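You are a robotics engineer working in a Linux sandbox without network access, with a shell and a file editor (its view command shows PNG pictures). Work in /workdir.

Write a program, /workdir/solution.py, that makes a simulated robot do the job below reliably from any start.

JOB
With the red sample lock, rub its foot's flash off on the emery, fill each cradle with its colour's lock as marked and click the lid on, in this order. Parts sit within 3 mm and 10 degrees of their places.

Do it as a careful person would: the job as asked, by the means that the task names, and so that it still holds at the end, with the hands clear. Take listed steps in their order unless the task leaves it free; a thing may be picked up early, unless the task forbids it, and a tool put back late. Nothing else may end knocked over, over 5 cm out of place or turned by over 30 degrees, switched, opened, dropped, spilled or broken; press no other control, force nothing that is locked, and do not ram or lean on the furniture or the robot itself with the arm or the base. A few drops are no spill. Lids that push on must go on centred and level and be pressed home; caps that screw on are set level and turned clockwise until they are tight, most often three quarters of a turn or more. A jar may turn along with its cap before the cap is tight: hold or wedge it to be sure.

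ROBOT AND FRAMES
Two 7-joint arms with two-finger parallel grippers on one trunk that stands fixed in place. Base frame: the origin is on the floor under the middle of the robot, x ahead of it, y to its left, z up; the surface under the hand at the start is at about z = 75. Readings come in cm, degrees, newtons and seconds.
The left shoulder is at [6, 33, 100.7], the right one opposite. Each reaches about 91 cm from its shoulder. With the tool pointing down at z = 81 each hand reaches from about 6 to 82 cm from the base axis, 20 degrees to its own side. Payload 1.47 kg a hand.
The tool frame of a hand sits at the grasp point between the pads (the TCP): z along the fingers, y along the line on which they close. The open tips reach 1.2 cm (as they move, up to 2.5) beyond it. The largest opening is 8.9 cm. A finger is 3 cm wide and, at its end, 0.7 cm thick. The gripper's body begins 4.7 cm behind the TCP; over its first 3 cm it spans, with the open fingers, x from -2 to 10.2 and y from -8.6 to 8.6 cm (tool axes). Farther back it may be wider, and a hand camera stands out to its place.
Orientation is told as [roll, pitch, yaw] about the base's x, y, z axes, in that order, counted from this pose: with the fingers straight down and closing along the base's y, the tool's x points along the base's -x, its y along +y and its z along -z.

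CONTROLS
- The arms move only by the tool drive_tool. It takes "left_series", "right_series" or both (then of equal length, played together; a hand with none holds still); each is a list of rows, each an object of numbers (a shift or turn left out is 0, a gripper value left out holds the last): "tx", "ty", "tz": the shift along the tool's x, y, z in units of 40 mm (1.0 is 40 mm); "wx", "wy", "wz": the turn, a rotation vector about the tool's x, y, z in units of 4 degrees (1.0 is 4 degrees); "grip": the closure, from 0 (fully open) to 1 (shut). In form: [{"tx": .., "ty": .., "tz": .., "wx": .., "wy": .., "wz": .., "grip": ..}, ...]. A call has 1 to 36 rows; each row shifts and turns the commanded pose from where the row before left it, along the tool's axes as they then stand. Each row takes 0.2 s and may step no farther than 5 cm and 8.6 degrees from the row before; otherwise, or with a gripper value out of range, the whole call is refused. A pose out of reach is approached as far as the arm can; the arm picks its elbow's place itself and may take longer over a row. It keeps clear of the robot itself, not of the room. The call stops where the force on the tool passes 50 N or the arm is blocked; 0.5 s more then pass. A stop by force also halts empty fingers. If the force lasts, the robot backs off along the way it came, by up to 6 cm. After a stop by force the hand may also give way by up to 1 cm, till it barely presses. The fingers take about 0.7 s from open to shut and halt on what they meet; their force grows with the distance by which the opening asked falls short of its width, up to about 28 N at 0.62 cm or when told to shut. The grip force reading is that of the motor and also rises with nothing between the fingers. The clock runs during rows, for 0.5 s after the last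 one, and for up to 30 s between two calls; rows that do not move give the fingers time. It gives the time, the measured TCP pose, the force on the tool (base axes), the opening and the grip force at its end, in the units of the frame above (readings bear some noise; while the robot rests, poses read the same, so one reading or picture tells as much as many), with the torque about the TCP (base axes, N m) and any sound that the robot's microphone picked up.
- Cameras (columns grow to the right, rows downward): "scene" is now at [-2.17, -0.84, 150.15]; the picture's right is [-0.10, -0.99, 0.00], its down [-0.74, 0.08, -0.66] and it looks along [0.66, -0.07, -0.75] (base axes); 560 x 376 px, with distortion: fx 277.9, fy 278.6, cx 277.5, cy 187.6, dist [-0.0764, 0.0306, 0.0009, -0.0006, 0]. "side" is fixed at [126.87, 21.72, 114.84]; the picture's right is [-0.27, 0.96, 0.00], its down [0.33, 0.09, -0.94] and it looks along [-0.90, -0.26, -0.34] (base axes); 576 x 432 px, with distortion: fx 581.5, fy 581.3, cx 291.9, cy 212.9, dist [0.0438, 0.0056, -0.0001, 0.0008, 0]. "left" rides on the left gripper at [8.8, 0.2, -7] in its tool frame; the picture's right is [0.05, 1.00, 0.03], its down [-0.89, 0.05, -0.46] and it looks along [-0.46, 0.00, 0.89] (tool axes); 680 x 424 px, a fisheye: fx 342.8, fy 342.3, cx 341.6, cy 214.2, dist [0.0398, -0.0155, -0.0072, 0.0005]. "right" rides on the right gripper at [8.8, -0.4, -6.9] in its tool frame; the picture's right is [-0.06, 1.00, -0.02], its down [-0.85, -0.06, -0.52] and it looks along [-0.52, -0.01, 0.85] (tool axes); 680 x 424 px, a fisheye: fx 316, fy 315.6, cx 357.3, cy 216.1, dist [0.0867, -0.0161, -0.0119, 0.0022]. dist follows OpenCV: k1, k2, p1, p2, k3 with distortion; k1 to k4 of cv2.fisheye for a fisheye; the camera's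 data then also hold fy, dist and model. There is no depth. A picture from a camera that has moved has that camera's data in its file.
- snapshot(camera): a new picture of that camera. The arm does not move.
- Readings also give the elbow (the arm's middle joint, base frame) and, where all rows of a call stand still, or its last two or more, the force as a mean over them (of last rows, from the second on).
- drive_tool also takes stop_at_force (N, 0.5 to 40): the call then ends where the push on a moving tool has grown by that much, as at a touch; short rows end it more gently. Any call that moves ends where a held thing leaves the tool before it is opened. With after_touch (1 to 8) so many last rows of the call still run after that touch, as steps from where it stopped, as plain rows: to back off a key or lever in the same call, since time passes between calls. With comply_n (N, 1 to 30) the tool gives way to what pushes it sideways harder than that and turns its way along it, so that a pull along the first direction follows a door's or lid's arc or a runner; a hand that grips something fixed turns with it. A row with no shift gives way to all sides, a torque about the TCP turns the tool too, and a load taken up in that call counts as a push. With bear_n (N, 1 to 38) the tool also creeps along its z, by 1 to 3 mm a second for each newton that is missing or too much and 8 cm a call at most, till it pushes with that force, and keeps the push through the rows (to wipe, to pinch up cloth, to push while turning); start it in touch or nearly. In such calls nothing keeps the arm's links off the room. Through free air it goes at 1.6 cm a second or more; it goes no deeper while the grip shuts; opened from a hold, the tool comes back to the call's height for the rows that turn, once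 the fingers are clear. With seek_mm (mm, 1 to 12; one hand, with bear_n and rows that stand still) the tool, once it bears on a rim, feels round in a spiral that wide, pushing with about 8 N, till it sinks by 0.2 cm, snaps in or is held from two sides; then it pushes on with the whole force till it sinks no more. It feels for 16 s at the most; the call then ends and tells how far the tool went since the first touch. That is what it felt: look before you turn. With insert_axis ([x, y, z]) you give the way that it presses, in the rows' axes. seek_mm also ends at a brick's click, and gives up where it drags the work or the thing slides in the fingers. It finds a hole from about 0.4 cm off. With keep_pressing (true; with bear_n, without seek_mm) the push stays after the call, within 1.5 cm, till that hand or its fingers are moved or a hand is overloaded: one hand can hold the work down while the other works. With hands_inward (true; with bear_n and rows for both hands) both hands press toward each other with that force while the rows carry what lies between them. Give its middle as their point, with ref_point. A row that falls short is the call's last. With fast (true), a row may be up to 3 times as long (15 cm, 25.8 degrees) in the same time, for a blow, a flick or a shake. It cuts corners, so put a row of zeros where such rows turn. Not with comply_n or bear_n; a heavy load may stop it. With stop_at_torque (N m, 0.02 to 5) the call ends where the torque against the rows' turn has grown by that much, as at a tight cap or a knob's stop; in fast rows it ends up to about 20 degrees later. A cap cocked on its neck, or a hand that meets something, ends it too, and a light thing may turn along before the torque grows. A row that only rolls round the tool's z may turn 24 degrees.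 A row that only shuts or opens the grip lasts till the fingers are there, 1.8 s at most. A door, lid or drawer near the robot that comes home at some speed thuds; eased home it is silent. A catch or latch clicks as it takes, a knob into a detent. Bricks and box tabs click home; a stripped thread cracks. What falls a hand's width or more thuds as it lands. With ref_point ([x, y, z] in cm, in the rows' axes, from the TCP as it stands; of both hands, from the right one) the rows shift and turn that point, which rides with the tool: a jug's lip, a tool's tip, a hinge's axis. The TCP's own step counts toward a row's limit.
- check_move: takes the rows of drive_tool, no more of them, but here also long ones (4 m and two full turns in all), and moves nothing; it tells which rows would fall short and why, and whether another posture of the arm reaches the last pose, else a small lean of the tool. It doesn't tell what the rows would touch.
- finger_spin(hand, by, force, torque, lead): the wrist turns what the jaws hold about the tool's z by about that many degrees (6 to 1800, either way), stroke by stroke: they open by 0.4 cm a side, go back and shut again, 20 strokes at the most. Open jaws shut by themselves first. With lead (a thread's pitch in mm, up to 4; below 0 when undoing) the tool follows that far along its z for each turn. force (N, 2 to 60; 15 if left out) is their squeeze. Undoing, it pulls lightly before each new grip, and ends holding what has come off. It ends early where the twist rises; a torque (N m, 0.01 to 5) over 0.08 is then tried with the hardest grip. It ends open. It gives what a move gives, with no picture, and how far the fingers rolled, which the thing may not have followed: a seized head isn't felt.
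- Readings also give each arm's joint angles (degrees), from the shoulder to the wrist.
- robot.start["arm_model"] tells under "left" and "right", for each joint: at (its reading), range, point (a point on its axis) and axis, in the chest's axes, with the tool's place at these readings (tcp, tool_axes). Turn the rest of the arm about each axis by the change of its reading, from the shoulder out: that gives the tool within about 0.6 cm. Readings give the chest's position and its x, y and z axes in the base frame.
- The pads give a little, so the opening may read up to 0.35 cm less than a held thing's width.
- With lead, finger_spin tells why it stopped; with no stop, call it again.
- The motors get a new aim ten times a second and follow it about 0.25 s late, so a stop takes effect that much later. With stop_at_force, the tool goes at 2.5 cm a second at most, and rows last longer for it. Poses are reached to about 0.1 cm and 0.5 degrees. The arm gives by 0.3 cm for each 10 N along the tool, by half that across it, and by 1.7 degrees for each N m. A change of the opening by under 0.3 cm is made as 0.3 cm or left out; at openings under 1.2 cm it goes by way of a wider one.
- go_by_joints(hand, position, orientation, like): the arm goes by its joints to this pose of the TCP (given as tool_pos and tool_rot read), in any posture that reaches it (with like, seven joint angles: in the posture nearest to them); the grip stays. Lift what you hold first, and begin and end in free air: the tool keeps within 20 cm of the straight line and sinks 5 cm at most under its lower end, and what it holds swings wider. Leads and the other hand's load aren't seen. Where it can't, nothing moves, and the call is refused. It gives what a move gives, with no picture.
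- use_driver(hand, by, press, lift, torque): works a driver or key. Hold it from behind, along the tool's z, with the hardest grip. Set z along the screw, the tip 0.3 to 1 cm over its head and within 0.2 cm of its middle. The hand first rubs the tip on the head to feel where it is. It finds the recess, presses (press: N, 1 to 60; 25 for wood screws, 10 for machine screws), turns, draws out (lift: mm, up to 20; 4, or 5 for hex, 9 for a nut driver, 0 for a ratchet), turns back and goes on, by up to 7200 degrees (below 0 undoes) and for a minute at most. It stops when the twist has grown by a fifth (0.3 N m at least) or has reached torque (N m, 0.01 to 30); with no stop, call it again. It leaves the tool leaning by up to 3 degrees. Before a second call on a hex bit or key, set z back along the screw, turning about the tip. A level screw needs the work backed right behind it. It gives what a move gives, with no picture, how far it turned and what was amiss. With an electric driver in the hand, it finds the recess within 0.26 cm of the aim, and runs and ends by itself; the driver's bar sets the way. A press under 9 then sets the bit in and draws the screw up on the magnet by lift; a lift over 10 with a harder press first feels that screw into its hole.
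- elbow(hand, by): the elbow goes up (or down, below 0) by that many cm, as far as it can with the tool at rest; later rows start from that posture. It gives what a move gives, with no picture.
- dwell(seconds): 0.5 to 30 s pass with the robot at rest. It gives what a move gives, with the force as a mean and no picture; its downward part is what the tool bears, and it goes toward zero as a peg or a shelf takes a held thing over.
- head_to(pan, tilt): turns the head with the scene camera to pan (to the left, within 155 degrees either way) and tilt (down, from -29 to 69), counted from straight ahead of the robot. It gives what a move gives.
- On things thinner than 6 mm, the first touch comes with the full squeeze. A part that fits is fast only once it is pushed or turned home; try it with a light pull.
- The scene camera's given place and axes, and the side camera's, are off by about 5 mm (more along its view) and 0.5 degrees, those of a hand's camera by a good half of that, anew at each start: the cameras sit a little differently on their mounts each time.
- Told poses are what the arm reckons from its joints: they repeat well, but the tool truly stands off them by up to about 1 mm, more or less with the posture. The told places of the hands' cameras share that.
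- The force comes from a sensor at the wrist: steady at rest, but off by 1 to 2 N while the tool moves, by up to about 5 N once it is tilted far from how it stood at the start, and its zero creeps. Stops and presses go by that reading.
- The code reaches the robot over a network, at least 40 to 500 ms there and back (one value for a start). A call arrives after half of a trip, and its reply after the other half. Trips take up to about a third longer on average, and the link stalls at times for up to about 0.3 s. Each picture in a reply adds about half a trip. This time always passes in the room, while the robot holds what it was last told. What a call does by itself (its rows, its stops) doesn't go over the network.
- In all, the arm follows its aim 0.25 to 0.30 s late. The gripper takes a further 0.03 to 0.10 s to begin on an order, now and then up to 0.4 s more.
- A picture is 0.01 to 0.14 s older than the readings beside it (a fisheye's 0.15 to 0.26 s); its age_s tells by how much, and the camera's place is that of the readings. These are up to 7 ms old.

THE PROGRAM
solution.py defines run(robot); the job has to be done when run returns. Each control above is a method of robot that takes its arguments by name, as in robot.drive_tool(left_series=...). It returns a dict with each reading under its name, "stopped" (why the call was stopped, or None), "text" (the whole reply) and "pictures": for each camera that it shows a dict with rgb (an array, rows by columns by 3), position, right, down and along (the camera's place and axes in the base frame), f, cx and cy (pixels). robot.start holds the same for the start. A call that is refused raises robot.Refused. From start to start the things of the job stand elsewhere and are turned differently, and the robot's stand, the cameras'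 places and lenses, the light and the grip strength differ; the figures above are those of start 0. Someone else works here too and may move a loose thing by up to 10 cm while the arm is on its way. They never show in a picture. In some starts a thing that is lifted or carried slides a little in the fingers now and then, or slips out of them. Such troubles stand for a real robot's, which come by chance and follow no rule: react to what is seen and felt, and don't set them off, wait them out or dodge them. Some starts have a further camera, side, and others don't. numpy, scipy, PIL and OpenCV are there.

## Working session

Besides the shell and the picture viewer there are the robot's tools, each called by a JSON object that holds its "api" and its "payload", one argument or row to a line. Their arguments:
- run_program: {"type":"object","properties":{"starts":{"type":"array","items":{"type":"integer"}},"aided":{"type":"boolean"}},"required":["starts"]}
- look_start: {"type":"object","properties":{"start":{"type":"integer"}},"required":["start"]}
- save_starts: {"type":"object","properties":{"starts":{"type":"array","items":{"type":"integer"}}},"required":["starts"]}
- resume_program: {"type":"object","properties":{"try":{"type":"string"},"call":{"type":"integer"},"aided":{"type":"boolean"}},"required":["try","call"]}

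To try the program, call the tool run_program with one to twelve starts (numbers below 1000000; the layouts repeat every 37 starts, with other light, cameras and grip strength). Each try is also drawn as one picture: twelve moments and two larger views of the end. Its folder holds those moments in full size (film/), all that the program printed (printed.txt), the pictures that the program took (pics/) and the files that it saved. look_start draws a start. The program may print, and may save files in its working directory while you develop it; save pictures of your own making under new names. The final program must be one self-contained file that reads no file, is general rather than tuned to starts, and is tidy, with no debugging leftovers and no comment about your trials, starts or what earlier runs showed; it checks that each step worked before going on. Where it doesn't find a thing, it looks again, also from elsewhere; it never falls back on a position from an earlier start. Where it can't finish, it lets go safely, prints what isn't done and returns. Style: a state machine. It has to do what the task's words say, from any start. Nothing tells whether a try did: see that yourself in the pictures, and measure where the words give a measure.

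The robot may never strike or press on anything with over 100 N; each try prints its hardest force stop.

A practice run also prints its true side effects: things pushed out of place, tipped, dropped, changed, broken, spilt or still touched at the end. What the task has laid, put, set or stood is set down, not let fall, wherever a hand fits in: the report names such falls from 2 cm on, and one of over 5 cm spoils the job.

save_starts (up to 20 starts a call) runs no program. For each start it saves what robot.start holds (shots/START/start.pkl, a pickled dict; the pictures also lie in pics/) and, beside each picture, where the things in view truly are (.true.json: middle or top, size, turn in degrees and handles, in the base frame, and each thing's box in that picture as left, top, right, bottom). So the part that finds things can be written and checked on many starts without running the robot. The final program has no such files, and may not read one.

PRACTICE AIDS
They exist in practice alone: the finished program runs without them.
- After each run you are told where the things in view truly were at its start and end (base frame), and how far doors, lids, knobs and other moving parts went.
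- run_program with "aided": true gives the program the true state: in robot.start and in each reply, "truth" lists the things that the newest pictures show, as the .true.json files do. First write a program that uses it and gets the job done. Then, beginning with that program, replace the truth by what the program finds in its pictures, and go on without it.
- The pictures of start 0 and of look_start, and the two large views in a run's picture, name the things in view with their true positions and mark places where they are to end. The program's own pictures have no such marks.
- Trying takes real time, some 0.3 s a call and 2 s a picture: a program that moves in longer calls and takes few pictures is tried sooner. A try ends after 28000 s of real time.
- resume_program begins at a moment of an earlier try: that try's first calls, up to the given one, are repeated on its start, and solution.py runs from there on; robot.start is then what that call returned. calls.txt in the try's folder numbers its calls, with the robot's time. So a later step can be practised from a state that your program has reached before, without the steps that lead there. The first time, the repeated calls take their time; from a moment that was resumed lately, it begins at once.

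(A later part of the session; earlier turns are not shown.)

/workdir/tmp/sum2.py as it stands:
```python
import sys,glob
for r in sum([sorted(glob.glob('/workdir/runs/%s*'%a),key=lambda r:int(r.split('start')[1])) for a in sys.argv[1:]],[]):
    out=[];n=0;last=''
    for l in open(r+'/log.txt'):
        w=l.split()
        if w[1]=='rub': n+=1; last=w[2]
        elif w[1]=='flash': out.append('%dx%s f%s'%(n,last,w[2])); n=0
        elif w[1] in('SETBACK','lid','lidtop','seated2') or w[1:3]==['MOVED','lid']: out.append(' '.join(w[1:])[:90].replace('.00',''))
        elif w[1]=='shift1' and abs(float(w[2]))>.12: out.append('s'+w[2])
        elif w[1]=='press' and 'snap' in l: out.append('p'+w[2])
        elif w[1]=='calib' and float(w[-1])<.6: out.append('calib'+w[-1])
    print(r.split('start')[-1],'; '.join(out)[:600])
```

{"api": "run_program", "payload": {
  "starts": [48,50,51,52,54,55,56,58,59,60,61,86],
  "aided": true
}}

```text
start 48: the program ran to its end; ended at 758 s after 425 calls; force stops 0; side effects: samples does not stay where it was left; picture: runs/035_start48/film.png
truly, at the start (base frame, cm): sample lock middle [71.9, 24.0, 74.6], turned -58.0 degrees; sample lock middle [65.8, 9.9, 74.6], turned -88.0 degrees; sample lock middle [59.6, 1.8, 74.6], turned 155.0 degrees; sample lock middle [73.2, 18.6, 74.6], turned -121.0 degrees; sample lock middle [68.9, 13.5, 74.6], turned -27.0 degrees; case lid middle [55.5, -10.8, 75.4], turned -30.0 degrees; yellow lock button middle [59.1, 0.8, 74.6], slid to -0.0 (shut 0.0, open 0.4); mug middle [57.0, -34.4, 78.7], turned -145.0 degrees; lid middle [64.2, -42.3, 95.0], turned 99.0 degrees; green lock button middle [66.9, 9.9, 74.6], slid to -0.0 (shut 0.0, open 0.4); water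 bottle middle [64.2, -42.3, 84.7], turned 99.0 degrees; sample plinth middle [73.4, 4.5, 75.0], turned -123.0 degrees; bowl middle [73.1, -32.0, 76.2], turned 39.0 degrees; cord lock button middle [79.5, -9.8, 74.6], slid to -0.0 (shut 0.0, open 0.4); orange lock button middle [69.4, 14.5, 74.6], slid to -0.0 (shut 0.0, open 0.4); cord lock middle [80.7, -9.8, 74.6], turned 1.0 degrees
truly, at the end (base frame, cm): sample lock middle [74.3, 4.0, 76.0], turned 58.0 degrees; sample lock middle [77.4, 8.9, 76.0], turned 57.0 degrees; sample lock middle [75.9, 6.3, 76.0], turned 57.0 degrees; sample lock middle [72.9, 1.6, 76.0], turned 57.0 degrees; sample lock middle [71.4, -0.7, 76.0], turned 57.0 degrees; case lid middle [73.6, 4.5, 75.7], turned 57.0 degrees; lid middle [64.2, -42.3, 95.0], turned 99.0 degrees; mug middle [57.0, -34.4, 78.7], turned -145.0 degrees; water bottle middle [64.2, -42.3, 84.7], turned 99.0 degrees
truly, parts that move: yellow lock button slides from 0 (shut) to 4 (open) mm: -0 at the start, -0 to -0 on the way, -0 at the end; green lock button slides from 0 (shut) to 4 (open) mm: -0 at the start, -0 to -0 on the way, -0 at the end; cord lock button slides from 0 (shut) to 4 (open) mm: -0 at the start, -0 to -0 on the way, -0 at the end; orange lock button slides from 0 (shut) to 4 (open) mm: -0 at the start, -0 to -0 on the way, -0 at the end; purple lock button slides from 0 (shut) to 4 (open) mm: -0 at the start, -0 to -0 on the way, -0 at the end; red lock button slides from 0 (shut) to 4 (open) mm: -0 at the start, -0 to -0 on the way, -0 at the end

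start 50: the program ran to its end; ended at 730 s after 360 calls; force stops 0; side effects: none; picture: runs/035_start50/film.png
truly, at the start (base frame, cm): sample lock middle [70.3, 23.3, 75.1], turned -60.0 degrees; sample lock middle [57.8, 8.8, 75.1], turned -104.0 degrees; sample lock middle [60.9, 7.4, 75.1], turned 128.0 degrees; sample lock middle [66.1, 12.4, 75.1], turned 177.0 degrees; sample lock middle [60.4, 12.7, 75.1], turned -46.0 degrees; case lid middle [52.4, -14.5, 75.9], turned 178.0 degrees; lid middle [53.9, -41.6, 95.5], turned 64.0 degrees; yellow lock button middle [60.0, 6.7, 75.1], slid to -0.0 (shut 0.0, open 0.4); mug middle [44.2, -37.0, 79.6], turned -130.0 degrees; green lock button middle [58.9, 8.5, 75.1], slid to -0.0 (shut 0.0, open 0.4); bowl middle [61.5, -28.6, 76.8], turned 92.0 degrees; sample plinth middle [65.6, 3.5, 75.5], turned -138.0 degrees; cord lock button middle [71.1, -11.6, 75.1], slid to -0.0 (shut 0.0, open 0.4); water bottle middle [53.9, -41.6, 85.2], turned 64.0 degrees; orange lock button middle [61.2, 13.5, 75.1], slid to -0.0 (shut 0.0, open 0.4); red lock button middle [71.3, 23.9, 75.1], slid to -0.0 (shut 0.0, open 0.4)
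truly, at the end (base frame, cm): sample lock middle [66.3, 2.8, 76.5], turned 42.0 degrees; sample lock middle [70.6, 6.6, 76.5], turned 42.0 degrees; sample lock middle [68.5, 4.7, 76.5], turned 42.0 degrees; sample lock middle [64.3, 1.0, 76.5], turned 42.0 degrees; sample lock middle [62.3, -0.9, 76.5], turned 42.0 degrees; case lid middle [65.8, 3.5, 76.2], turned 42.0 degrees; lid middle [53.9, -41.6, 95.5], turned 64.0 degrees; mug middle [44.2, -37.0, 79.6], turned -130.0 degrees; water bottle middle [53.9, -41.6, 85.2], turned 64.0 degrees
truly, parts that move: yellow lock button slides from 0 (shut) to 4 (open) mm: -0 at the start, -0 to -0 on the way, -0 at the end; green lock button slides from 0 (shut) to 4 (open) mm: -0 at the start, -0 to -0 on the way, -0 at the end; cord lock button slides from 0 (shut) to 4 (open) mm: -0 at the start, -0 to -0 on the way, -0 at the end; orange lock button slides from 0 (shut) to 4 (open) mm: -0 at the start, -0 to -0 on the way, -0 at the end; red lock button slides from 0 (shut) to 4 (open) mm: -0 at the start, -0 to -0 on the way, -0 at the end; purple lock button slides from 0 (shut) to 4 (open) mm: -0 at the start, -0 to -0 on the way, -0 at the end

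start 51: the program ran to its end; ended at 737 s after 396 calls; force stops 0; side effects: none; picture: runs/035_start51/film.png
truly, at the start (base frame, cm): sample lock middle [70.2, 6.5, 76.4], turned -53.0 degrees; sample lock middle [64.8, -4.7, 76.4], turned -122.0 degrees; sample lock middle [56.8, -10.9, 76.4], turned 117.0 degrees; sample lock middle [68.1, 0.7, 76.4], turned -168.0 degrees; sample lock middle [60.0, -7.0, 76.4], turned -40.0 degrees; case lid middle [53.2, -33.4, 77.2], turned 72.0 degrees; yellow lock button middle [55.8, -11.5, 76.4], slid to -0.0 (shut 0.0, open 0.4); orange lock button middle [60.8, -6.1, 76.4], slid to -0.0 (shut 0.0, open 0.4); red lock button middle [71.1, 7.2, 76.4], slid to -0.0 (shut 0.0, open 0.4); mug middle [48.6, -54.3, 80.4], turned -149.0 degrees; purple lock button middle [68.3, -0.4, 76.4], slid to -0.0 (shut 0.0, open 0.4); lid middle [56.6, -60.6, 96.8], turned 64.0 degrees; green lock button middle [65.7, -5.4, 76.4], slid to -0.0 (shut 0.0, open 0.4); sample plinth middle [70.2, -13.4, 76.8], turned -146.0 degrees; bowl middle [64.6, -48.3, 78.2], turned 88.0 degrees
truly, at the end (base frame, cm): sample lock middle [70.7, -14.2, 77.8], turned 34.0 degrees; sample lock middle [75.4, -11.0, 77.8], turned 34.0 degrees; sample lock middle [73.3, -12.6, 77.8], turned 34.0 degrees; sample lock middle [68.5, -15.6, 77.8], turned 36.0 degrees; sample lock middle [66.1, -17.4, 77.8], turned 34.0 degrees; case lid middle [70.3, -13.4, 77.5], turned -146.0 degrees; lid middle [56.6, -60.6, 96.8], turned 64.0 degrees; mug middle [48.6, -54.3, 80.4], turned -149.0 degrees; water bottle middle [56.6, -60.6, 86.5], turned 64.0 degrees; bowl middle [64.6, -48.3, 78.2], turned 88.0 degrees
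truly, parts that move: yellow lock button slides from 0 (shut) to 4 (open) mm: -0 at the start, -0 to -0 on the way, -0 at the end; orange lock button slides from 0 (shut) to 4 (open) mm: -0 at the start, -0 to -0 on the way, -0 at the end; red lock button slides from 0 (shut) to 4 (open) mm: -0 at the start, -0 to -0 on the way, -0 at the end; purple lock button slides from 0 (shut) to 4 (open) mm: -0 at the start, -0 to -0 on the way, -0 at the end; green lock button slides from 0 (shut) to 4 (open) mm: -0 at the start, -0 to -0 on the way, -0 at the end; cord lock button slides from 0 (shut) to 4 (open) mm: -0 at the start, -0 to -0 on the way, -0 at the end

start 52: the program ran to its end; ended at 860 s after 372 calls; force stops 0; side effects: none; picture: runs/035_start52/film.png
truly, at the start (base frame, cm): sample lock middle [33.7, 51.7, 75.4], turned -60.0 degrees; sample lock middle [35.0, 33.8, 75.4], turned -74.0 degrees; sample lock middle [39.6, 24.8, 75.4], turned 165.0 degrees; sample lock middle [41.5, 47.8, 75.4], turned -85.0 degrees; sample lock middle [39.0, 51.5, 75.4], turned -21.0 degrees; case lid middle [43.8, 13.0, 76.2], turned -109.0 degrees; mug middle [60.5, 1.5, 79.7], turned -86.0 degrees; lid middle [74.9, 1.8, 95.9], turned 124.0 degrees; orange lock button middle [39.4, 52.6, 75.4], slid to -0.0 (shut 0.0, open 0.4); purple lock button middle [42.7, 47.9, 75.4], slid to -0.0 (shut 0.0, open 0.4); red lock button middle [34.6, 52.2, 75.4], slid to -0.0 (shut 0.0, open 0.4); emery pad middle [48.4, 57.5, 75.6], turned -94.0 degrees; yellow lock button middle [39.4, 23.7, 75.4], slid to -0.0 (shut 0.0, open 0.4); water bottle middle [74.9, 1.8, 85.5], turned 124.0 degrees; sample plinth middle [49.7, 38.9, 75.8], turned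 -97.0 degrees; green lock button middle [36.1, 34.1, 75.4], slid to -0.0 (shut 0.0, open 0.4)
truly, at the end (base frame, cm): sample lock middle [50.9, 38.9, 76.8], turned 83.0 degrees; sample lock middle [51.5, 44.3, 76.8], turned 83.0 degrees; sample lock middle [51.3, 41.6, 76.8], turned 83.0 degrees; sample lock middle [50.5, 36.0, 76.8], turned 83.0 degrees; sample lock middle [50.2, 33.3, 76.8], turned 83.0 degrees; case lid middle [49.9, 38.9, 76.5], turned -97.0 degrees; green lock button middle [50.4, 44.4, 76.8], slid to -0.0 (shut 0.0, open 0.4); yellow lock button middle [50.1, 41.8, 76.8], slid to -0.0 (shut 0.0, open 0.4); red lock button middle [49.7, 39.1, 76.8], slid to -0.0 (shut 0.0, open 0.4); purple lock button middle [49.4, 36.1, 76.8], slid to -0.0 (shut 0.0, open 0.4); orange lock button middle [49.1, 33.5, 76.8], slid to -0.0 (shut 0.0, open 0.4); sample plinth middle [49.9, 38.9, 75.8], turned -97.0 degrees; emery pad middle [48.4, 57.5, 75.6], turned -94.0 degrees; springless cord lock middle [60.5, 47.7, 75.4], turned 69.0 degrees; cord lock button middle [60.9, 48.8, 75.4], slid to -0.0 (shut 0.0, open 0.4)
truly, parts that move: orange lock button slides from 0 (shut) to 4 (open) mm: -0 at the start, -0 to -0 on the way, -0 at the end; purple lock button slides from 0 (shut) to 4 (open) mm: -0 at the start, -0 to -0 on the way, -0 at the end; red lock button slides from 0 (shut) to 4 (open) mm: -0 at the start, -0 to -0 on the way, -0 at the end; yellow lock button slides from 0 (shut) to 4 (open) mm: -0 at the start, -0 to -0 on the way, -0 at the end; green lock button slides from 0 (shut) to 4 (open) mm: -0 at the start, -0 to -0 on the way, -0 at the end; cord lock button slides from 0 (shut) to 4 (open) mm: -0 at the start, -0 to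 -0 on the way, -0 at the end

start 54: the program ran to its end; ended at 670 s after 355 calls; force stops 0; side effects: none; picture: runs/035_start54/film.png
truly, at the start (base frame, cm): sample lock middle [37.3, 58.3, 74.7], turned -30.0 degrees; sample lock middle [45.3, 31.1, 74.7], turned -77.0 degrees; sample lock middle [32.9, 34.3, 74.7], turned 178.0 degrees; sample lock middle [39.2, 52.0, 74.7], turned -121.0 degrees; sample lock middle [51.3, 32.1, 74.7], turned 43.0 degrees; case lid middle [55.0, 19.4, 75.5], turned -103.0 degrees; purple lock button middle [40.2, 51.4, 74.7], slid to -0.0 (shut 0.0, open 0.4); red lock button middle [37.9, 59.3, 74.7], slid to -0.0 (shut 0.0, open 0.4); mug middle [59.1, 3.1, 78.6], turned -104.0 degrees; lid middle [72.1, 1.1, 95.2], turned 106.0 degrees; sample plinth middle [47.9, 44.1, 75.1], turned -48.0 degrees; emery pad middle [53.4, 60.6, 74.9], turned -99.0 degrees; yellow lock button middle [32.9, 33.2, 74.7], slid to -0.0 (shut 0.0, open 0.4); green lock button middle [46.4, 31.4, 74.7], slid to -0.0 (shut 0.0, open 0.4); springless cord lock middle [61.0, 51.4, 74.7], turned 63.0 degrees; orange lock button middle [50.6, 32.9, 74.7], slid to -0.0 (shut 0.0, open 0.4)
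truly, at the end (base frame, cm): sample lock middle [48.9, 45.1, 76.1], turned 131.0 degrees; sample lock middle [45.0, 49.4, 76.1], turned 131.0 degrees; sample lock middle [47.0, 47.3, 76.1], turned 131.0 degrees; sample lock middle [50.6, 43.1, 76.1], turned 131.0 degrees; sample lock middle [52.4, 41.1, 76.1], turned 131.0 degrees; case lid middle [48.1, 44.6, 75.8], turned 131.0 degrees; green lock button middle [44.2, 48.7, 76.1], slid to -0.0 (shut 0.0, open 0.4); yellow lock button middle [46.2, 46.6, 76.1], slid to -0.0 (shut 0.0, open 0.4); red lock button middle [48.1, 44.4, 76.1], slid to -0.0 (shut 0.0, open 0.4); purple lock button middle [49.7, 42.4, 76.1], slid to -0.0 (shut 0.0, open 0.4); sample plinth middle [48.1, 44.6, 75.1], turned -49.0 degrees; orange lock button middle [51.6, 40.3, 76.1], slid to -0.0 (shut 0.0, open 0.4); emery pad middle [53.4, 60.6, 74.9], turned -99.0 degrees
truly, parts that move: purple lock button slides from 0 (shut) to 4 (open) mm: -0 at the start, -0 to -0 on the way, -0 at the end; red lock button slides from 0 (shut) to 4 (open) mm: -0 at the start, -0 to -0 on the way, -0 at the end; yellow lock button slides from 0 (shut) to 4 (open) mm: -0 at the start, -0 to -0 on the way, -0 at the end; green lock button slides from 0 (shut) to 4 (open) mm: -0 at the start, -0 to -0 on the way, -0 at the end; orange lock button slides from 0 (shut) to 4 (open) mm: -0 at the start, -0 to -0 on the way, -0 at the end; cord lock button slides from 0 (shut) to 4 (open) mm: -0 at the start, -0 to -0 on the way, -0 at the end

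start 55: the program ran to its end; ended at 806 s after 370 calls; force stops 0; side effects: none; picture: runs/035_start55/film.png
truly, at the start (base frame, cm): sample lock middle [64.2, 23.1, 76.3], turned -98.0 degrees; sample lock middle [55.5, 7.9, 76.3], turned -144.0 degrees; sample lock middle [50.4, 10.8, 76.3], turned 157.0 degrees; sample lock middle [56.3, 15.7, 76.3], turned -180.0 degrees; sample lock middle [60.3, 10.7, 76.3], turned -67.0 degrees; case lid middle [49.0, -3.2, 77.2], turned -146.0 degrees; purple lock button middle [56.3, 14.6, 76.3], slid to -0.0 (shut 0.0, open 0.4); yellow lock button middle [50.0, 9.8, 76.3], slid to -0.0 (shut 0.0, open 0.4); red lock button middle [65.3, 23.0, 76.3], slid to -0.0 (shut 0.0, open 0.4); orange lock button middle [61.3, 11.1, 76.3], slid to -0.0 (shut 0.0, open 0.4); green lock button middle [56.2, 7.0, 76.3], slid to -0.0 (shut 0.0, open 0.4); mug middle [43.8, -35.1, 80.9], turned -149.0 degrees; lid middle [53.5, -42.5, 96.8], turned 63.0 degrees; sample plinth middle [68.2, 3.8, 76.8], turned -178.0 degrees; water bottle middle [53.5, -42.5, 86.5], turned 63.0 degrees; bowl middle [61.2, -31.3, 78.1], turned 29.0 degrees
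truly, at the end (base frame, cm): sample lock middle [68.4, 2.7, 77.8], turned 2.0 degrees; sample lock middle [73.9, 2.9, 77.8], turned 3.0 degrees; sample lock middle [71.1, 2.8, 77.8], turned 3.0 degrees; sample lock middle [65.7, 2.6, 77.8], turned 3.0 degrees; sample lock middle [62.8, 2.5, 77.8], turned 3.0 degrees; case lid middle [68.3, 3.7, 77.5], turned 3.0 degrees; lid middle [53.5, -42.5, 96.8], turned 63.0 degrees; mug middle [43.8, -35.1, 80.9], turned -149.0 degrees; water bottle middle [53.5, -42.5, 86.5], turned 63.0 degrees; marker pen middle [62.1, -51.7, 76.7], turned 123.0 degrees; bowl middle [61.2, -31.3, 78.1], turned 29.0 degrees
truly, parts that move: purple lock button slides from 0 (shut) to 4 (open) mm: -0 at the start, -0 to -0 on the way, -0 at the end; yellow lock button slides from 0 (shut) to 4 (open) mm: -0 at the start, -0 to -0 on the way, -0 at the end; red lock button slides from 0 (shut) to 4 (open) mm: -0 at the start, -0 to -0 on the way, -0 at the end; orange lock button slides from 0 (shut) to 4 (open) mm: -0 at the start, -0 to -0 on the way, -0 at the end; green lock button slides from 0 (shut) to 4 (open) mm: -0 at the start, -0 to -0 on the way, -0 at the end; cord lock button slides from 0 (shut) to 4 (open) mm: -0 at the start, -0 to -0 on the way, -0 at the end

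start 56: the program ran to its end; ended at 764 s after 379 calls; force stops 0; side effects: none; picture: runs/035_start56/film.png
truly, at the start (base frame, cm): sample lock middle [65.4, 3.5, 74.6], turned -76.0 degrees; sample lock middle [55.4, -3.4, 74.6], turned -146.0 degrees; sample lock middle [58.4, -1.4, 74.6], turned 146.0 degrees; sample lock middle [69.3, 1.2, 74.6], turned 165.0 degrees; sample lock middle [60.6, -8.5, 74.6], turned -22.0 degrees; case lid middle [49.5, -27.5, 75.4], turned -156.0 degrees; yellow lock button middle [57.8, -2.4, 74.6], slid to -0.0 (shut 0.0, open 0.4); green lock button middle [56.1, -4.3, 74.6], slid to -0.0 (shut 0.0, open 0.4); lid middle [52.8, -60.0, 95.1], turned 76.0 degrees; mug middle [48.1, -49.0, 78.5], turned -169.0 degrees; red lock button middle [66.5, 3.8, 74.6], slid to -0.0 (shut 0.0, open 0.4); orange lock button middle [61.0, -7.4, 74.6], slid to -0.0 (shut 0.0, open 0.4); bowl middle [62.5, -49.4, 76.3], turned 44.0 degrees; cord lock button middle [71.4, -27.4, 74.6], slid to -0.0 (shut 0.0, open 0.4); purple lock button middle [69.0, 0.1, 74.6], slid to -0.0 (shut 0.0, open 0.4); water bottle middle [52.8, -60.0, 84.7], turned 76.0 degrees
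truly, at the end (base frame, cm): sample lock middle [68.3, -13.7, 76.0], turned 55.0 degrees; sample lock middle [71.4, -9.2, 76.0], turned 55.0 degrees; sample lock middle [69.9, -11.4, 76.0], turned 55.0 degrees; sample lock middle [66.6, -16.1, 76.0], turned 55.0 degrees; sample lock middle [65.0, -18.3, 76.0], turned 55.0 degrees; case lid middle [67.5, -13.2, 75.7], turned 55.0 degrees; lid middle [52.8, -60.0, 95.1], turned 76.0 degrees; mug middle [48.1, -49.0, 78.5], turned -169.0 degrees; water bottle middle [52.8, -60.0, 84.7], turned 76.0 degrees; bowl middle [62.5, -49.4, 76.3], turned 44.0 degrees
truly, parts that move: yellow lock button slides from 0 (shut) to 4 (open) mm: -0 at the start, -0 to -0 on the way, -0 at the end; green lock button slides from 0 (shut) to 4 (open) mm: -0 at the start, -0 to -0 on the way, -0 at the end; red lock button slides from 0 (shut) to 4 (open) mm: -0 at the start, -0 to -0 on the way, -0 at the end; orange lock button slides from 0 (shut) to 4 (open) mm: -0 at the start, -0 to -0 on the way, -0 at the end; cord lock button slides from 0 (shut) to 4 (open) mm: -0 at the start, -0 to -0 on the way, -0 at the end; purple lock button slides from 0 (shut) to 4 (open) mm: -0 at the start, -0 to -0 on the way, -0 at the end

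start 58: the program ran to its end; ended at 808 s after 426 calls; force stops 0; side effects: none; picture: runs/035_start58/film.png
truly, at the start (base frame, cm): sample lock middle [31.0, 38.8, 75.9], turned -26.0 degrees; sample lock middle [36.4, 40.0, 75.9], turned -40.0 degrees; sample lock middle [40.3, 23.4, 75.9], turned -172.0 degrees; sample lock middle [34.5, 43.5, 75.9], turned -80.0 degrees; sample lock middle [33.2, 32.2, 75.9], turned 11.0 degrees; case lid middle [45.7, 11.1, 76.7], turned -23.0 degrees; purple lock button middle [35.6, 43.7, 75.9], slid to -0.0 (shut 0.0, open 0.4); green lock button middle [37.1, 40.9, 75.9], slid to -0.0 (shut 0.0, open 0.4); red lock button middle [31.5, 39.8, 75.9], slid to -0.0 (shut 0.0, open 0.4); orange lock button middle [33.0, 33.3, 75.9], slid to -0.0 (shut 0.0, open 0.4); sample plinth middle [45.3, 38.4, 76.3], turned -89.0 degrees; mug middle [60.1, 0.0, 80.2], turned -105.0 degrees; lid middle [72.0, -4.4, 96.4], turned 111.0 degrees; emery pad middle [50.9, 52.0, 76.1], turned -135.0 degrees; yellow lock button middle [40.5, 22.3, 75.9], slid to -0.0 (shut 0.0, open 0.4); water bottle middle [72.0, -4.4, 86.0], turned 111.0 degrees
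truly, at the end (base frame, cm): sample lock middle [46.3, 38.5, 77.4], turned 91.0 degrees; sample lock middle [46.1, 43.9, 77.4], turned 91.0 degrees; sample lock middle [46.2, 41.4, 77.4], turned 91.0 degrees; sample lock middle [46.3, 35.5, 77.3], turned 92.0 degrees; sample lock middle [46.5, 32.7, 77.4], turned 91.0 degrees; case lid middle [45.4, 38.4, 77.1], turned 91.0 degrees; green lock button middle [45.0, 43.9, 77.4], slid to -0.0 (shut 0.0, open 0.4); yellow lock button middle [45.1, 41.3, 77.4], slid to -0.0 (shut 0.0, open 0.4); red lock button middle [45.2, 38.5, 77.4], slid to -0.0 (shut 0.0, open 0.4); purple lock button middle [45.2, 35.5, 77.3], slid to -0.0 (shut 0.0, open 0.4); sample plinth middle [45.4, 38.4, 76.3], turned -89.0 degrees; orange lock button middle [45.3, 32.7, 77.4], slid to -0.0 (shut 0.0, open 0.4); emery pad middle [50.9, 52.0, 76.1], turned -135.0 degrees; springless cord lock middle [57.8, 45.3, 75.9], turned 67.0 degrees; cord lock button middle [58.3, 46.4, 75.9], slid to -0.0 (shut 0.0, open 0.4); cord lock button middle [59.8, 41.9, 75.9], slid to -0.0 (shut 0.0, open 0.4)
truly, parts that move: purple lock button slides from 0 (shut) to 4 (open) mm: -0 at the start, -0 to -0 on the way, -0 at the end; green lock button slides from 0 (shut) to 4 (open) mm: -0 at the start, -0 to -0 on the way, -0 at the end; red lock button slides from 0 (shut) to 4 (open) mm: -0 at the start, -0 to -0 on the way, -0 at the end; orange lock button slides from 0 (shut) to 4 (open) mm: -0 at the start, -0 to -0 on the way, -0 at the end; yellow lock button slides from 0 (shut) to 4 (open) mm: -0 at the start, -0 to -0 on the way, -0 at the end; cord lock button slides from 0 (shut) to 4 (open) mm: -0 at the start, -0 to -0 on the way, -0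 at the end

start 59: the program ran to its end; ended at 788 s after 347 calls; force stops 0; side effects: none; picture: runs/035_start59/film.png
truly, at the start (base frame, cm): sample lock middle [42.4, 38.5, 75.5], turned -15.0 degrees; sample lock middle [42.8, 31.0, 75.5], turned -43.0 degrees; sample lock middle [44.7, 17.4, 75.5], turned 178.0 degrees; sample lock middle [39.2, 33.6, 75.5], turned -104.0 degrees; sample lock middle [50.3, 43.1, 75.5], turned -16.0 degrees; case lid middle [53.5, 13.4, 76.4], turned -68.0 degrees; red lock button middle [42.6, 39.6, 75.5], slid to -0.0 (shut 0.0, open 0.4); orange lock button middle [50.6, 44.2, 75.5], slid to -0.0 (shut 0.0, open 0.4); purple lock button middle [40.3, 33.3, 75.5], slid to -0.0 (shut 0.0, open 0.4); green lock button middle [43.5, 31.9, 75.5], slid to -0.0 (shut 0.0, open 0.4); yellow lock button middle [44.6, 16.2, 75.5], slid to -0.0 (shut 0.0, open 0.4); emery pad middle [61.6, 47.9, 75.7], turned -78.0 degrees; sample plinth middle [56.0, 33.3, 76.0], turned -146.0 degrees; mug middle [65.4, -4.0, 79.7], turned -79.0 degrees; lid middle [75.1, -10.5, 96.0], turned 79.0 degrees; springless cord lock middle [68.0, 40.4, 75.5], turned 62.0 degrees
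truly, at the end (base frame, cm): sample lock middle [56.9, 32.5, 77.0], turned 34.0 degrees; sample lock middle [61.7, 35.8, 77.0], turned 34.0 degrees; sample lock middle [59.3, 34.2, 77.0], turned 35.0 degrees; sample lock middle [54.8, 31.0, 77.0], turned 34.0 degrees; sample lock middle [52.3, 29.3, 76.9], turned 34.0 degrees; case lid middle [56.4, 33.3, 76.7], turned 34.0 degrees; orange lock button middle [51.7, 30.2, 76.9], slid to -0.0 (shut 0.0, open 0.4); purple lock button middle [54.1, 31.9, 77.0], slid to -0.0 (shut 0.0, open 0.4); red lock button middle [56.3, 33.4, 77.0], slid to -0.0 (shut 0.0, open 0.4); yellow lock button middle [58.6, 35.1, 77.0], slid to -0.0 (shut 0.0, open 0.4); sample plinth middle [56.4, 33.3, 76.0], turned -146.0 degrees; green lock button middle [61.1, 36.7, 77.0], slid to -0.0 (shut 0.0, open 0.4); emery pad middle [61.6, 48.0, 75.7], turned -78.0 degrees
truly, parts that move: red lock button slides from 0 (shut) to 4 (open) mm: -0 at the start, -0 to 1.2 on the way, -0 at the end; orange lock button slides from 0 (shut) to 4 (open) mm: -0 at the start, -0 to -0 on the way, -0 at the end; purple lock button slides from 0 (shut) to 4 (open) mm: -0 at the start, -0 to -0 on the way, -0 at the end; green lock button slides from 0 (shut) to 4 (open) mm: -0 at the start, -0 to -0 on the way, -0 at the end; yellow lock button slides from 0 (shut) to 4 (open) mm: -0 at the start, -0 to -0 on the way, -0 at the end; cord lock button slides from 0 (shut) to 4 (open) mm: -0 at the start, -0 to -0 on the way, -0 at the end

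start 60: the program ran to its end; ended at 964 s after 452 calls; force stops 0; side effects: none; picture: runs/035_start60/film.png
truly, at the start (base frame, cm): sample lock middle [72.5, 23.4, 74.8], turned -46.0 degrees; sample lock middle [57.4, -3.0, 74.8], turned -92.0 degrees; sample lock middle [59.6, 12.5, 74.8], turned 160.0 degrees; sample lock middle [74.2, 15.4, 74.8], turned -132.0 degrees; sample lock middle [64.1, 9.8, 74.8], turned -16.0 degrees; case lid middle [55.2, -15.0, 75.6], turned -71.0 degrees; mug middle [50.1, -32.6, 78.9], turned -175.0 degrees; green lock button middle [58.5, -3.0, 74.8], slid to -0.0 (shut 0.0, open 0.4); lid middle [61.7, -44.6, 95.2], turned 67.0 degrees; yellow lock button middle [59.2, 11.5, 74.8], slid to -0.0 (shut 0.0, open 0.4); bowl middle [65.8, -33.8, 76.6], turned 18.0 degrees; orange lock button middle [64.4, 10.9, 74.8], slid to -0.0 (shut 0.0, open 0.4); water bottle middle [61.7, -44.6, 84.9], turned 67.0 degrees; sample plinth middle [72.2, 3.5, 75.2], turned -109.0 degrees
truly, at the end (base frame, cm): sample lock middle [73.4, 3.0, 76.2], turned 72.0 degrees; sample lock middle [75.1, 8.3, 76.2], turned 72.0 degrees; sample lock middle [74.3, 5.6, 76.2], turned 72.0 degrees; sample lock middle [72.5, 0.3, 76.2], turned 72.0 degrees; sample lock middle [71.6, -2.4, 76.2], turned 72.0 degrees; case lid middle [72.4, 3.2, 75.9], turned -108.0 degrees; lid middle [61.7, -44.6, 95.2], turned 67.0 degrees; mug middle [50.1, -32.6, 78.9], turned -175.0 degrees; water bottle middle [61.7, -44.6, 84.9], turned 67.0 degrees
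truly, parts that move: green lock button slides from 0 (shut) to 4 (open) mm: -0 at the start, -0 to -0 on the way, -0 at the end; yellow lock button slides from 0 (shut) to 4 (open) mm: -0 at the start, -0 to -0 on the way, -0 at the end; orange lock button slides from 0 (shut) to 4 (open) mm: -0 at the start, -0 to -0 on the way, -0 at the end; purple lock button slides from 0 (shut) to 4 (open) mm: -0 at the start, -0 to -0 on the way, -0 at the end; cord lock button slides from 0 (shut) to 4 (open) mm: -0 at the start, -0 to -0 on the way, -0 at the end; red lock button slides from 0 (shut) to 4 (open) mm: -0 at the start, -0 to -0 on the way, -0 at the end

start 61: the program ran to its end; ended at 819 s after 384 calls; force stops 0; side effects: none; picture: runs/035_start61/film.png
truly, at the start (base frame, cm): sample lock middle [70.1, -0.8, 76.1], turned -83.0 degrees; sample lock middle [55.5, -10.6, 76.1], turned -137.0 degrees; sample lock middle [55.1, -5.5, 76.1], turned 140.0 degrees; sample lock middle [62.8, -8.7, 76.1], turned -138.0 degrees; sample lock middle [59.7, -6.7, 76.1], turned -47.0 degrees; case lid middle [53.1, -28.1, 77.0], turned 33.0 degrees; green lock button middle [56.2, -11.4, 76.1], slid to -0.0 (shut 0.0, open 0.4); bowl middle [60.2, -45.5, 77.8], turned 31.0 degrees; cord lock button middle [71.3, -30.0, 76.1], slid to -0.0 (shut 0.0, open 0.4); lid middle [58.5, -58.6, 96.6], turned 20.0 degrees; sample plinth middle [67.6, -14.3, 76.6], turned -150.0 degrees; yellow lock button middle [54.3, -6.4, 76.1], slid to -0.0 (shut 0.0, open 0.4); purple lock button middle [63.5, -9.5, 76.1], slid to -0.0 (shut 0.0, open 0.4); cord lock middle [72.4, -30.2, 76.1], turned -7.0 degrees; orange lock button middle [60.5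, -5.9, 76.1], slid to -0.0 (shut 0.0, open 0.4); blocked cord lock middle [75.3, -28.3, 76.1], turned 102.0 degrees
truly, at the end (base frame, cm): sample lock middle [68.1, -15.0, 77.6], turned 31.0 degrees; sample lock middle [73.0, -12.2, 77.6], turned 31.0 degrees; sample lock middle [70.5, -13.7, 77.6], turned 31.0 degrees; sample lock middle [65.7, -16.5, 77.6], turned 31.0 degrees; sample lock middle [63.4, -17.8, 77.6], turned 30.0 degrees; case lid middle [67.7, -14.3, 77.3], turned 30.0 degrees; mug middle [43.8, -55.2, 80.7], turned -144.0 degrees; lid middle [58.5, -58.6, 96.6], turned 20.0 degrees; water bottle middle [58.5, -58.6, 86.3], turned 20.0 degrees; bowl middle [60.2, -45.5, 77.8], turned 31.0 degrees
truly, parts that move: green lock button slides from 0 (shut) to 4 (open) mm: -0 at the start, -0 to -0 on the way, -0 at the end; cord lock button slides from 0 (shut) to 4 (open) mm: -0 at the start, -0 to -0 on the way, -0 at the end; yellow lock button slides from 0 (shut) to 4 (open) mm: -0 at the start, -0 to -0 on the way, -0 at the end; purple lock button slides from 0 (shut) to 4 (open) mm: -0 at the start, -0 to -0 on the way, -0 at the end; orange lock button slides from 0 (shut) to 4 (open) mm: -0 at the start, -0 to -0 on the way, -0 at the end; red lock button slides from 0 (shut) to 4 (open) mm: -0 at the start, -0 to -0 on the way, -0 at the end

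start 86: the program ran to its end; ended at 774 s after 423 calls; force stops 0; side effects: none; picture: runs/035_start86/film.png
truly, at the start (base frame, cm): sample lock middle [60.0, 10.6, 74.9], turned -73.0 degrees; sample lock middle [57.1, 6.3, 74.9], turned -114.0 degrees; sample lock middle [59.0, 2.3, 74.9], turned 138.0 degrees; sample lock middle [64.6, 3.9, 74.9], turned -179.0 degrees; sample lock middle [74.0, 9.9, 74.9], turned -15.0 degrees; case lid middle [48.8, -9.6, 75.7], turned 140.0 degrees; red lock button middle [61.1, 10.9, 74.9], slid to -0.0 (shut 0.0, open 0.4); green lock button middle [58.1, 5.9, 74.9], slid to -0.0 (shut 0.0, open 0.4); yellow lock button middle [58.3, 1.5, 74.9], slid to -0.0 (shut 0.0, open 0.4); mug middle [42.5, -37.7, 79.4], turned 159.0 degrees; purple lock button middle [64.6, 2.8, 74.9], slid to -0.0 (shut 0.0, open 0.4); lid middle [54.7, -49.3, 95.4], turned 51.0 degrees
truly, at the end (base frame, cm): sample lock middle [69.1, -2.4, 76.3], turned 52.0 degrees; sample lock middle [72.6, 1.8, 76.3], turned 52.0 degrees; sample lock middle [70.9, -0.2, 76.3], turned 52.0 degrees; sample lock middle [67.4, -4.6, 76.3], turned 52.0 degrees; sample lock middle [65.8, -6.8, 76.3], turned 52.0 degrees; case lid middle [68.4, -1.9, 76.0], turned -128.0 degrees; lid middle [54.7, -49.3, 95.4], turned 51.0 degrees; mug middle [42.5, -37.7, 79.4], turned 159.0 degrees; water bottle middle [54.7, -49.3, 85.0], turned 51.0 degrees
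truly, parts that move: red lock button slides from 0 (shut) to 4 (open) mm: -0 at the start, -0 to -0 on the way, -0 at the end; green lock button slides from 0 (shut) to 4 (open) mm: -0 at the start, -0 to -0 on the way, -0 at the end; yellow lock button slides from 0 (shut) to 4 (open) mm: -0 at the start, -0 to -0 on the way, -0 at the end; purple lock button slides from 0 (shut) to 4 (open) mm: -0 at the start, -0 to -0 on the way, -0 at the end; orange lock button slides from 0 (shut) to 4 (open) mm: -0 at the start, -0 to -0 on the way, -0 at the end; cord lock button slides from 0 (shut) to 4 (open) mm: -0 at the start, -0 to -0 on the way, -0 at the end
```

```bash
cd /workdir; python3 tmp/sum2.py 035; echo; cat runs/035_start48/printed.txt; grep -v ' rub ' runs/035_start48/log.txt | cut -c1-200 | tail -100
```

```text
48 calib0.58; 7x-0.51 f0.03; 9x-0.49 f0.03; seated2 green 0.61 0.10; seated2 green 0.65 0.10; lid 0.24; lidtop 0.25; p24
50 12x-0.39 f0.01; 12x-0.39 f0.02; lid 0.16; lidtop 0.16; p16
51 12x-0.34 f0.03; 8x-0.45 f0.05; seated2 orange 0.51 0; lid 0.16; lidtop 0.09; p16
52 calib0.36; 12x-0.45 f0.04; 12x-0.45 f0.06; lid 0.29; lidtop 0.06; p24
54 calib0.54; 8x-0.45 f0.03; 4x-0.49 f0.03; lid 0.52; lidtop 0.07; p24
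55 12x-0.33 f0.03; 7x-0.49 f0.04; lid 0.04; lidtop 0.06; p24
56 12x-0.40 f0.02; 12x-0.42 f0.02; s-0.20; seated2 orange 0.41 -0.05; seated2 orange 0.41 -0.05; lid 0.47; lidtop 0.08; p24
58 calib0.34; 12x-0.36 f0.03; 9x-0.45 f0.05; seated2 orange 0.51 -0.05; seated2 orange 0.61 -0.10; seated2 orange 0.63 -0.05; seated2 orange 0.58 -0.05; lid 0.16; lidtop 0.09; p16
59 12x-0.30 f0.03; 12x-0.43 f0.03; seated2 green 0.52 -0.05; seated2 green 0.55 -0.05; seated2 green 0.56 -0.05; lid 0.61; lidtop 0.12; p16
60 12x-0.38 f0.01; 12x-0.37 f0.01; seated2 orange 0.34 0.05; seated2 orange 0.37 0.05; s-0.24; lid 0.42; lidtop -0.09; p24
61 12x-0.45 f0.03; 11x-0.48 f0.04; lid 0.17; lidtop 0.14; p16
86 calib0.37; 4x-0.49 f0.13; 3x-0.48 f0.05; 4x-0.48 f0.04; lid 0.32; lidtop 0; p16

#10 flash 0.03 0.87 [-9.59 0.21 10.59]
#11 block emery [87.28 18.63 73.98 60.00] 0.80
#11 fit emery [87.42 18.49 73.98 66.09] 0.54
#12 lock red [72.60 24.50 73.98 31.75] 0.69 0.27
#12 route red left 0 None
#13 second red [0.04 0.04 0.00 1.60] 0.69
#13 ground 0.04
#14 second emery [-0.05 0.02 0.00 0.58] 0.80
#14 rubq [47.80 93.90 -80.70 72.30 -29.70 -14.50 117.60] 3.50 2.20 [1.16 1.25 4.16]
#14 shift 0.02
#14 rubtouch [-0.01 -0.05 0.08]
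#15 lock red [73.00 24.68 73.98 32.95] 0.73 0.27
#16 flash 0.03 0.85 [-9.52 0.47 10.53]
#17 fit plinth [73.42 4.47 74.05 -122.68] 0.78
#18 lock yellow [59.43 1.46 73.98 245.66] 0.68 0.26
#18 route yellow left 4 None
#19 second yellow [-0.02 0.08 0.00 -0.10] 0.75
#19 ground 0.02
#20 second plinth [0.00 -0.02 -0.07 0.12] 0.69
#20 shift1 -0.07
#20 placed yellow 0.28
#21 look 1.08
#22 fit plinth [73.42 4.48 74.02 -122.66] 0.73
#22 seated yellow 0.49 -0.05
#23 lock green [66.13 9.87 73.98 2.17] 0.69 0.27
#23 route green left 4 None
#24 second green [-0.13 -0.25 0.00 -0.88] 0.50
#24 ground 0.02
#25 second plinth [0.02 0.01 -0.04 0.02] 0.76
#25 shift1 0.01
#25 placed green 0.30
#26 look 1.08
#27 fit plinth [73.44 4.57 74.01 -122.62] 0.72
#27 seated yellow 0.51 -0.05
#27 seated green 0.25 0.10
#28 lock orange [69.01 13.77 73.98 63.20] 0.62 0.26
#28 route orange left 4 None
#29 second orange [-0.03 -0.01 0.00 -0.49] 0.73
#29 ground 0.00
#30 second plinth [-0.07 -0.04 -0.12 -0.05] 0.78
#30 shift1 -0.01
#30 placed orange 0.37
#31 look 1.08
#32 fit plinth [73.41 4.37 74.05 -122.78] 0.78
#32 seated yellow 0.44 0.00
#32 seated green 0.25 0.10
#32 seated orange 0.26 0.00
#33 lock red [72.97 24.75 73.98 32.96] 0.66 0.26
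#33 route red left 1 [54.48 -2.19 73.98 30.00]
#34 second red [-0.05 -0.17 0.00 -0.35] 0.77
#34 ground 0.03
#35 MOVED red [72.70 24.50 74.60 33.00 90.00] [54.30 -2.40 74.60 30.00 90.00]
#35 lock red [54.62 -2.16 73.98 29.42] 0.73 0.24
#35 route red left 4 None
#36 second red [-0.11 -0.19 0.00 0.47] 0.84
#36 ground 0.01
#37 second plinth [0.04 0.23 -0.14 0.15] 0.68
#37 shift1 0.01
#37 placed red 0.33
#38 look 1.08
#39 fit plinth [73.39 4.56 73.99 -122.66] 0.77
#39 seated yellow 0.51 -0.05
#39 seated green 0.20 0.10
#40 second plinth [0.01 -0.08 -0.01 0.01] 0.68
#40 seated2 green 0.61 0.10
#40 seated orange 0.31 0.05
#40 seated red 0.55 0.15
#41 lock purple [73.42 18.48 73.98 329.02] 0.51 0.27
#41 route purple left 25 [54.48 -2.19 73.98 30.00]
#42 second purple [-0.00 -0.02 0.00 0.30] 0.63
#42 ground 0.02
#43 MOVED purple [73.20 18.60 74.60 -31.00 90.00] [54.20 -2.40 74.60 30.00 90.00]
#43 lock purple [54.41 -2.21 73.98 29.78] 0.76 0.26
#43 route purple left 4 None
#44 second purple [0.04 -0.12 0.00 -0.23] 0.59
#44 ground 0.02
#45 second plinth [0.01 0.01 -0.02 -0.04] 0.77
#45 shift1 -0.05
#45 placed purple 0.30
#46 look 1.08
#47 fit plinth [73.43 4.52 73.94 -122.60] 0.64
#47 seated yellow 0.47 0.00
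#47 seated green 0.12 0.25
#48 second plinth [-0.03 -0.00 -0.05 -0.03] 0.59
#48 seated2 green 0.65 0.10
#48 seated orange 0.20 -0.05
#48 seated red 0.46 0.05
#48 seated purple 0.41 -0.10
#49 block lid [55.44 -10.98 73.98 148.00] 0.93
#49 fit lid [55.52 -10.97 73.98 150.22] 0.92
#49 route lid right 60 None
#51 calib right [-0.11 -0.06 -0.66 0.08 0.05 -0.24] 0.75
#52 second lid [-0.04 0.17 0.00 0.18] 0.78
#53 inhand [-0.02 -0.00 0.00] -0.22 0.49
#53 lid 0.24
#53 lidtop 0.25
#53 press 10 [] [-4.40 -2.90 10.60]
#53 press 16 [] [-6.60 -4.50 16.50]
#53 CALL snap | None [73.78 4.70 79.77] 0.00
#53 press 24 [snap] [-10.70 -5.60 23.90]
```

View /workdir/runs/035_start48/film.png

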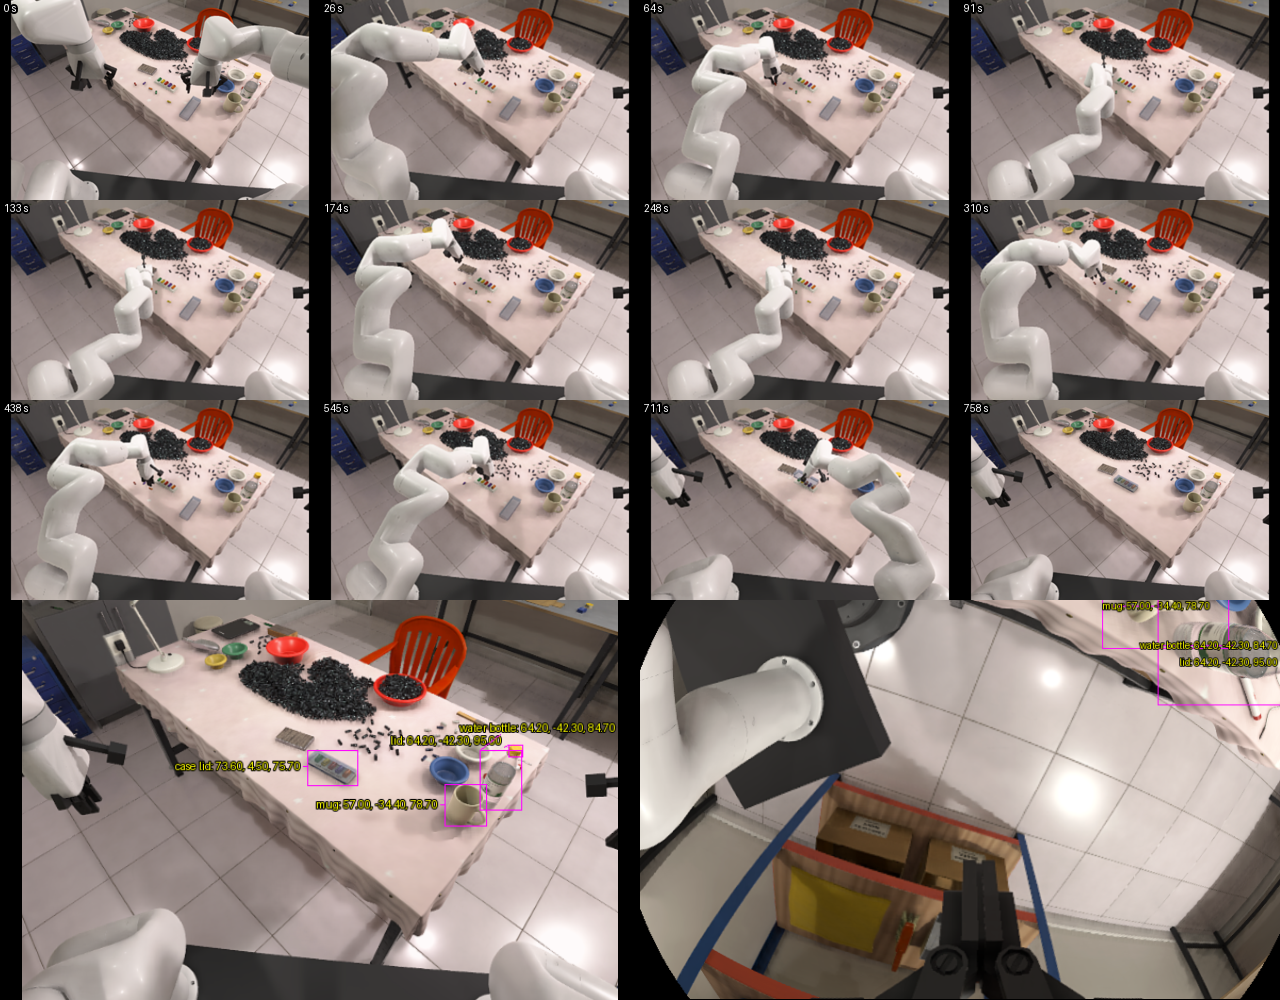

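```bash
cd /workdir && tail -22 runs/035_start48/calls.txt; ls runs/035_start48 | grep -v pkl; cat tmp/truth.py; cat > solution.py <<'EOF'
def run(robot):
    print(robot.start.get('truth'))
    print(robot.start['time_s'])
EOF
```

```text
404 708.9 s snapshot
405 709.7 s drive_tool
406 710.6 s drive_tool
407 711.4 s drive_tool
408 713.6 s drive_tool
409 714.5 s drive_tool
410 715.3 s drive_tool
411 716.1 s drive_tool
412 721.8 s drive_tool
413 723.0 s drive_tool
414 724.2 s drive_tool
415 725.6 s drive_tool
416 733.5 s drive_tool
417 734.9 s drive_tool
418 736.4 s go_by_joints
419 743.3 s drive_tool
420 745.5 s drive_tool
421 747.7 s drive_tool
422 750.0 s drive_tool
423 751.3 s drive_tool
424 754.9 s drive_tool
425 757.5 s go_by_joints
calls.txt
film
film.png
log.txt
pics
printed.txt
solution.py
import json,glob,pickle,math
import numpy as np
def parse(things):
    T={}
    L=[t for t in things if t['name']=='sample lock']
    for t in things:
        n=t['name']
        if n.endswith('lock button') and n.split()[0] in('red','green','yellow','purple','orange') and L:
            l=min(L,key=lambda l:np.linalg.norm(np.array(l['centre'])-t['centre']))
            if np.linalg.norm(np.array(l['centre'])-t['centre'])<1.6: T[n.split()[0]]=np.r_[l['centre'],l['yaw']+90,l['tilt']]
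        for a,b in (('case lid','lid'),('emery pad','emery'),('sample plinth','plinth'),('mug','mug'),('water bottle','bottle'),('bowl','bowl')):
            if n==a: T[b]=np.r_[t['centre'],t['yaw'],t['tilt']]
        if n in('case lid',): T['table']=t['foot_top_z'][0]
    return T
def truth(s):
    th=[]
    for f in glob.glob(f'/workdir/shots/{s}/pics/*.true.json'): th+=json.load(open(f))['things']
    return parse(th)
```

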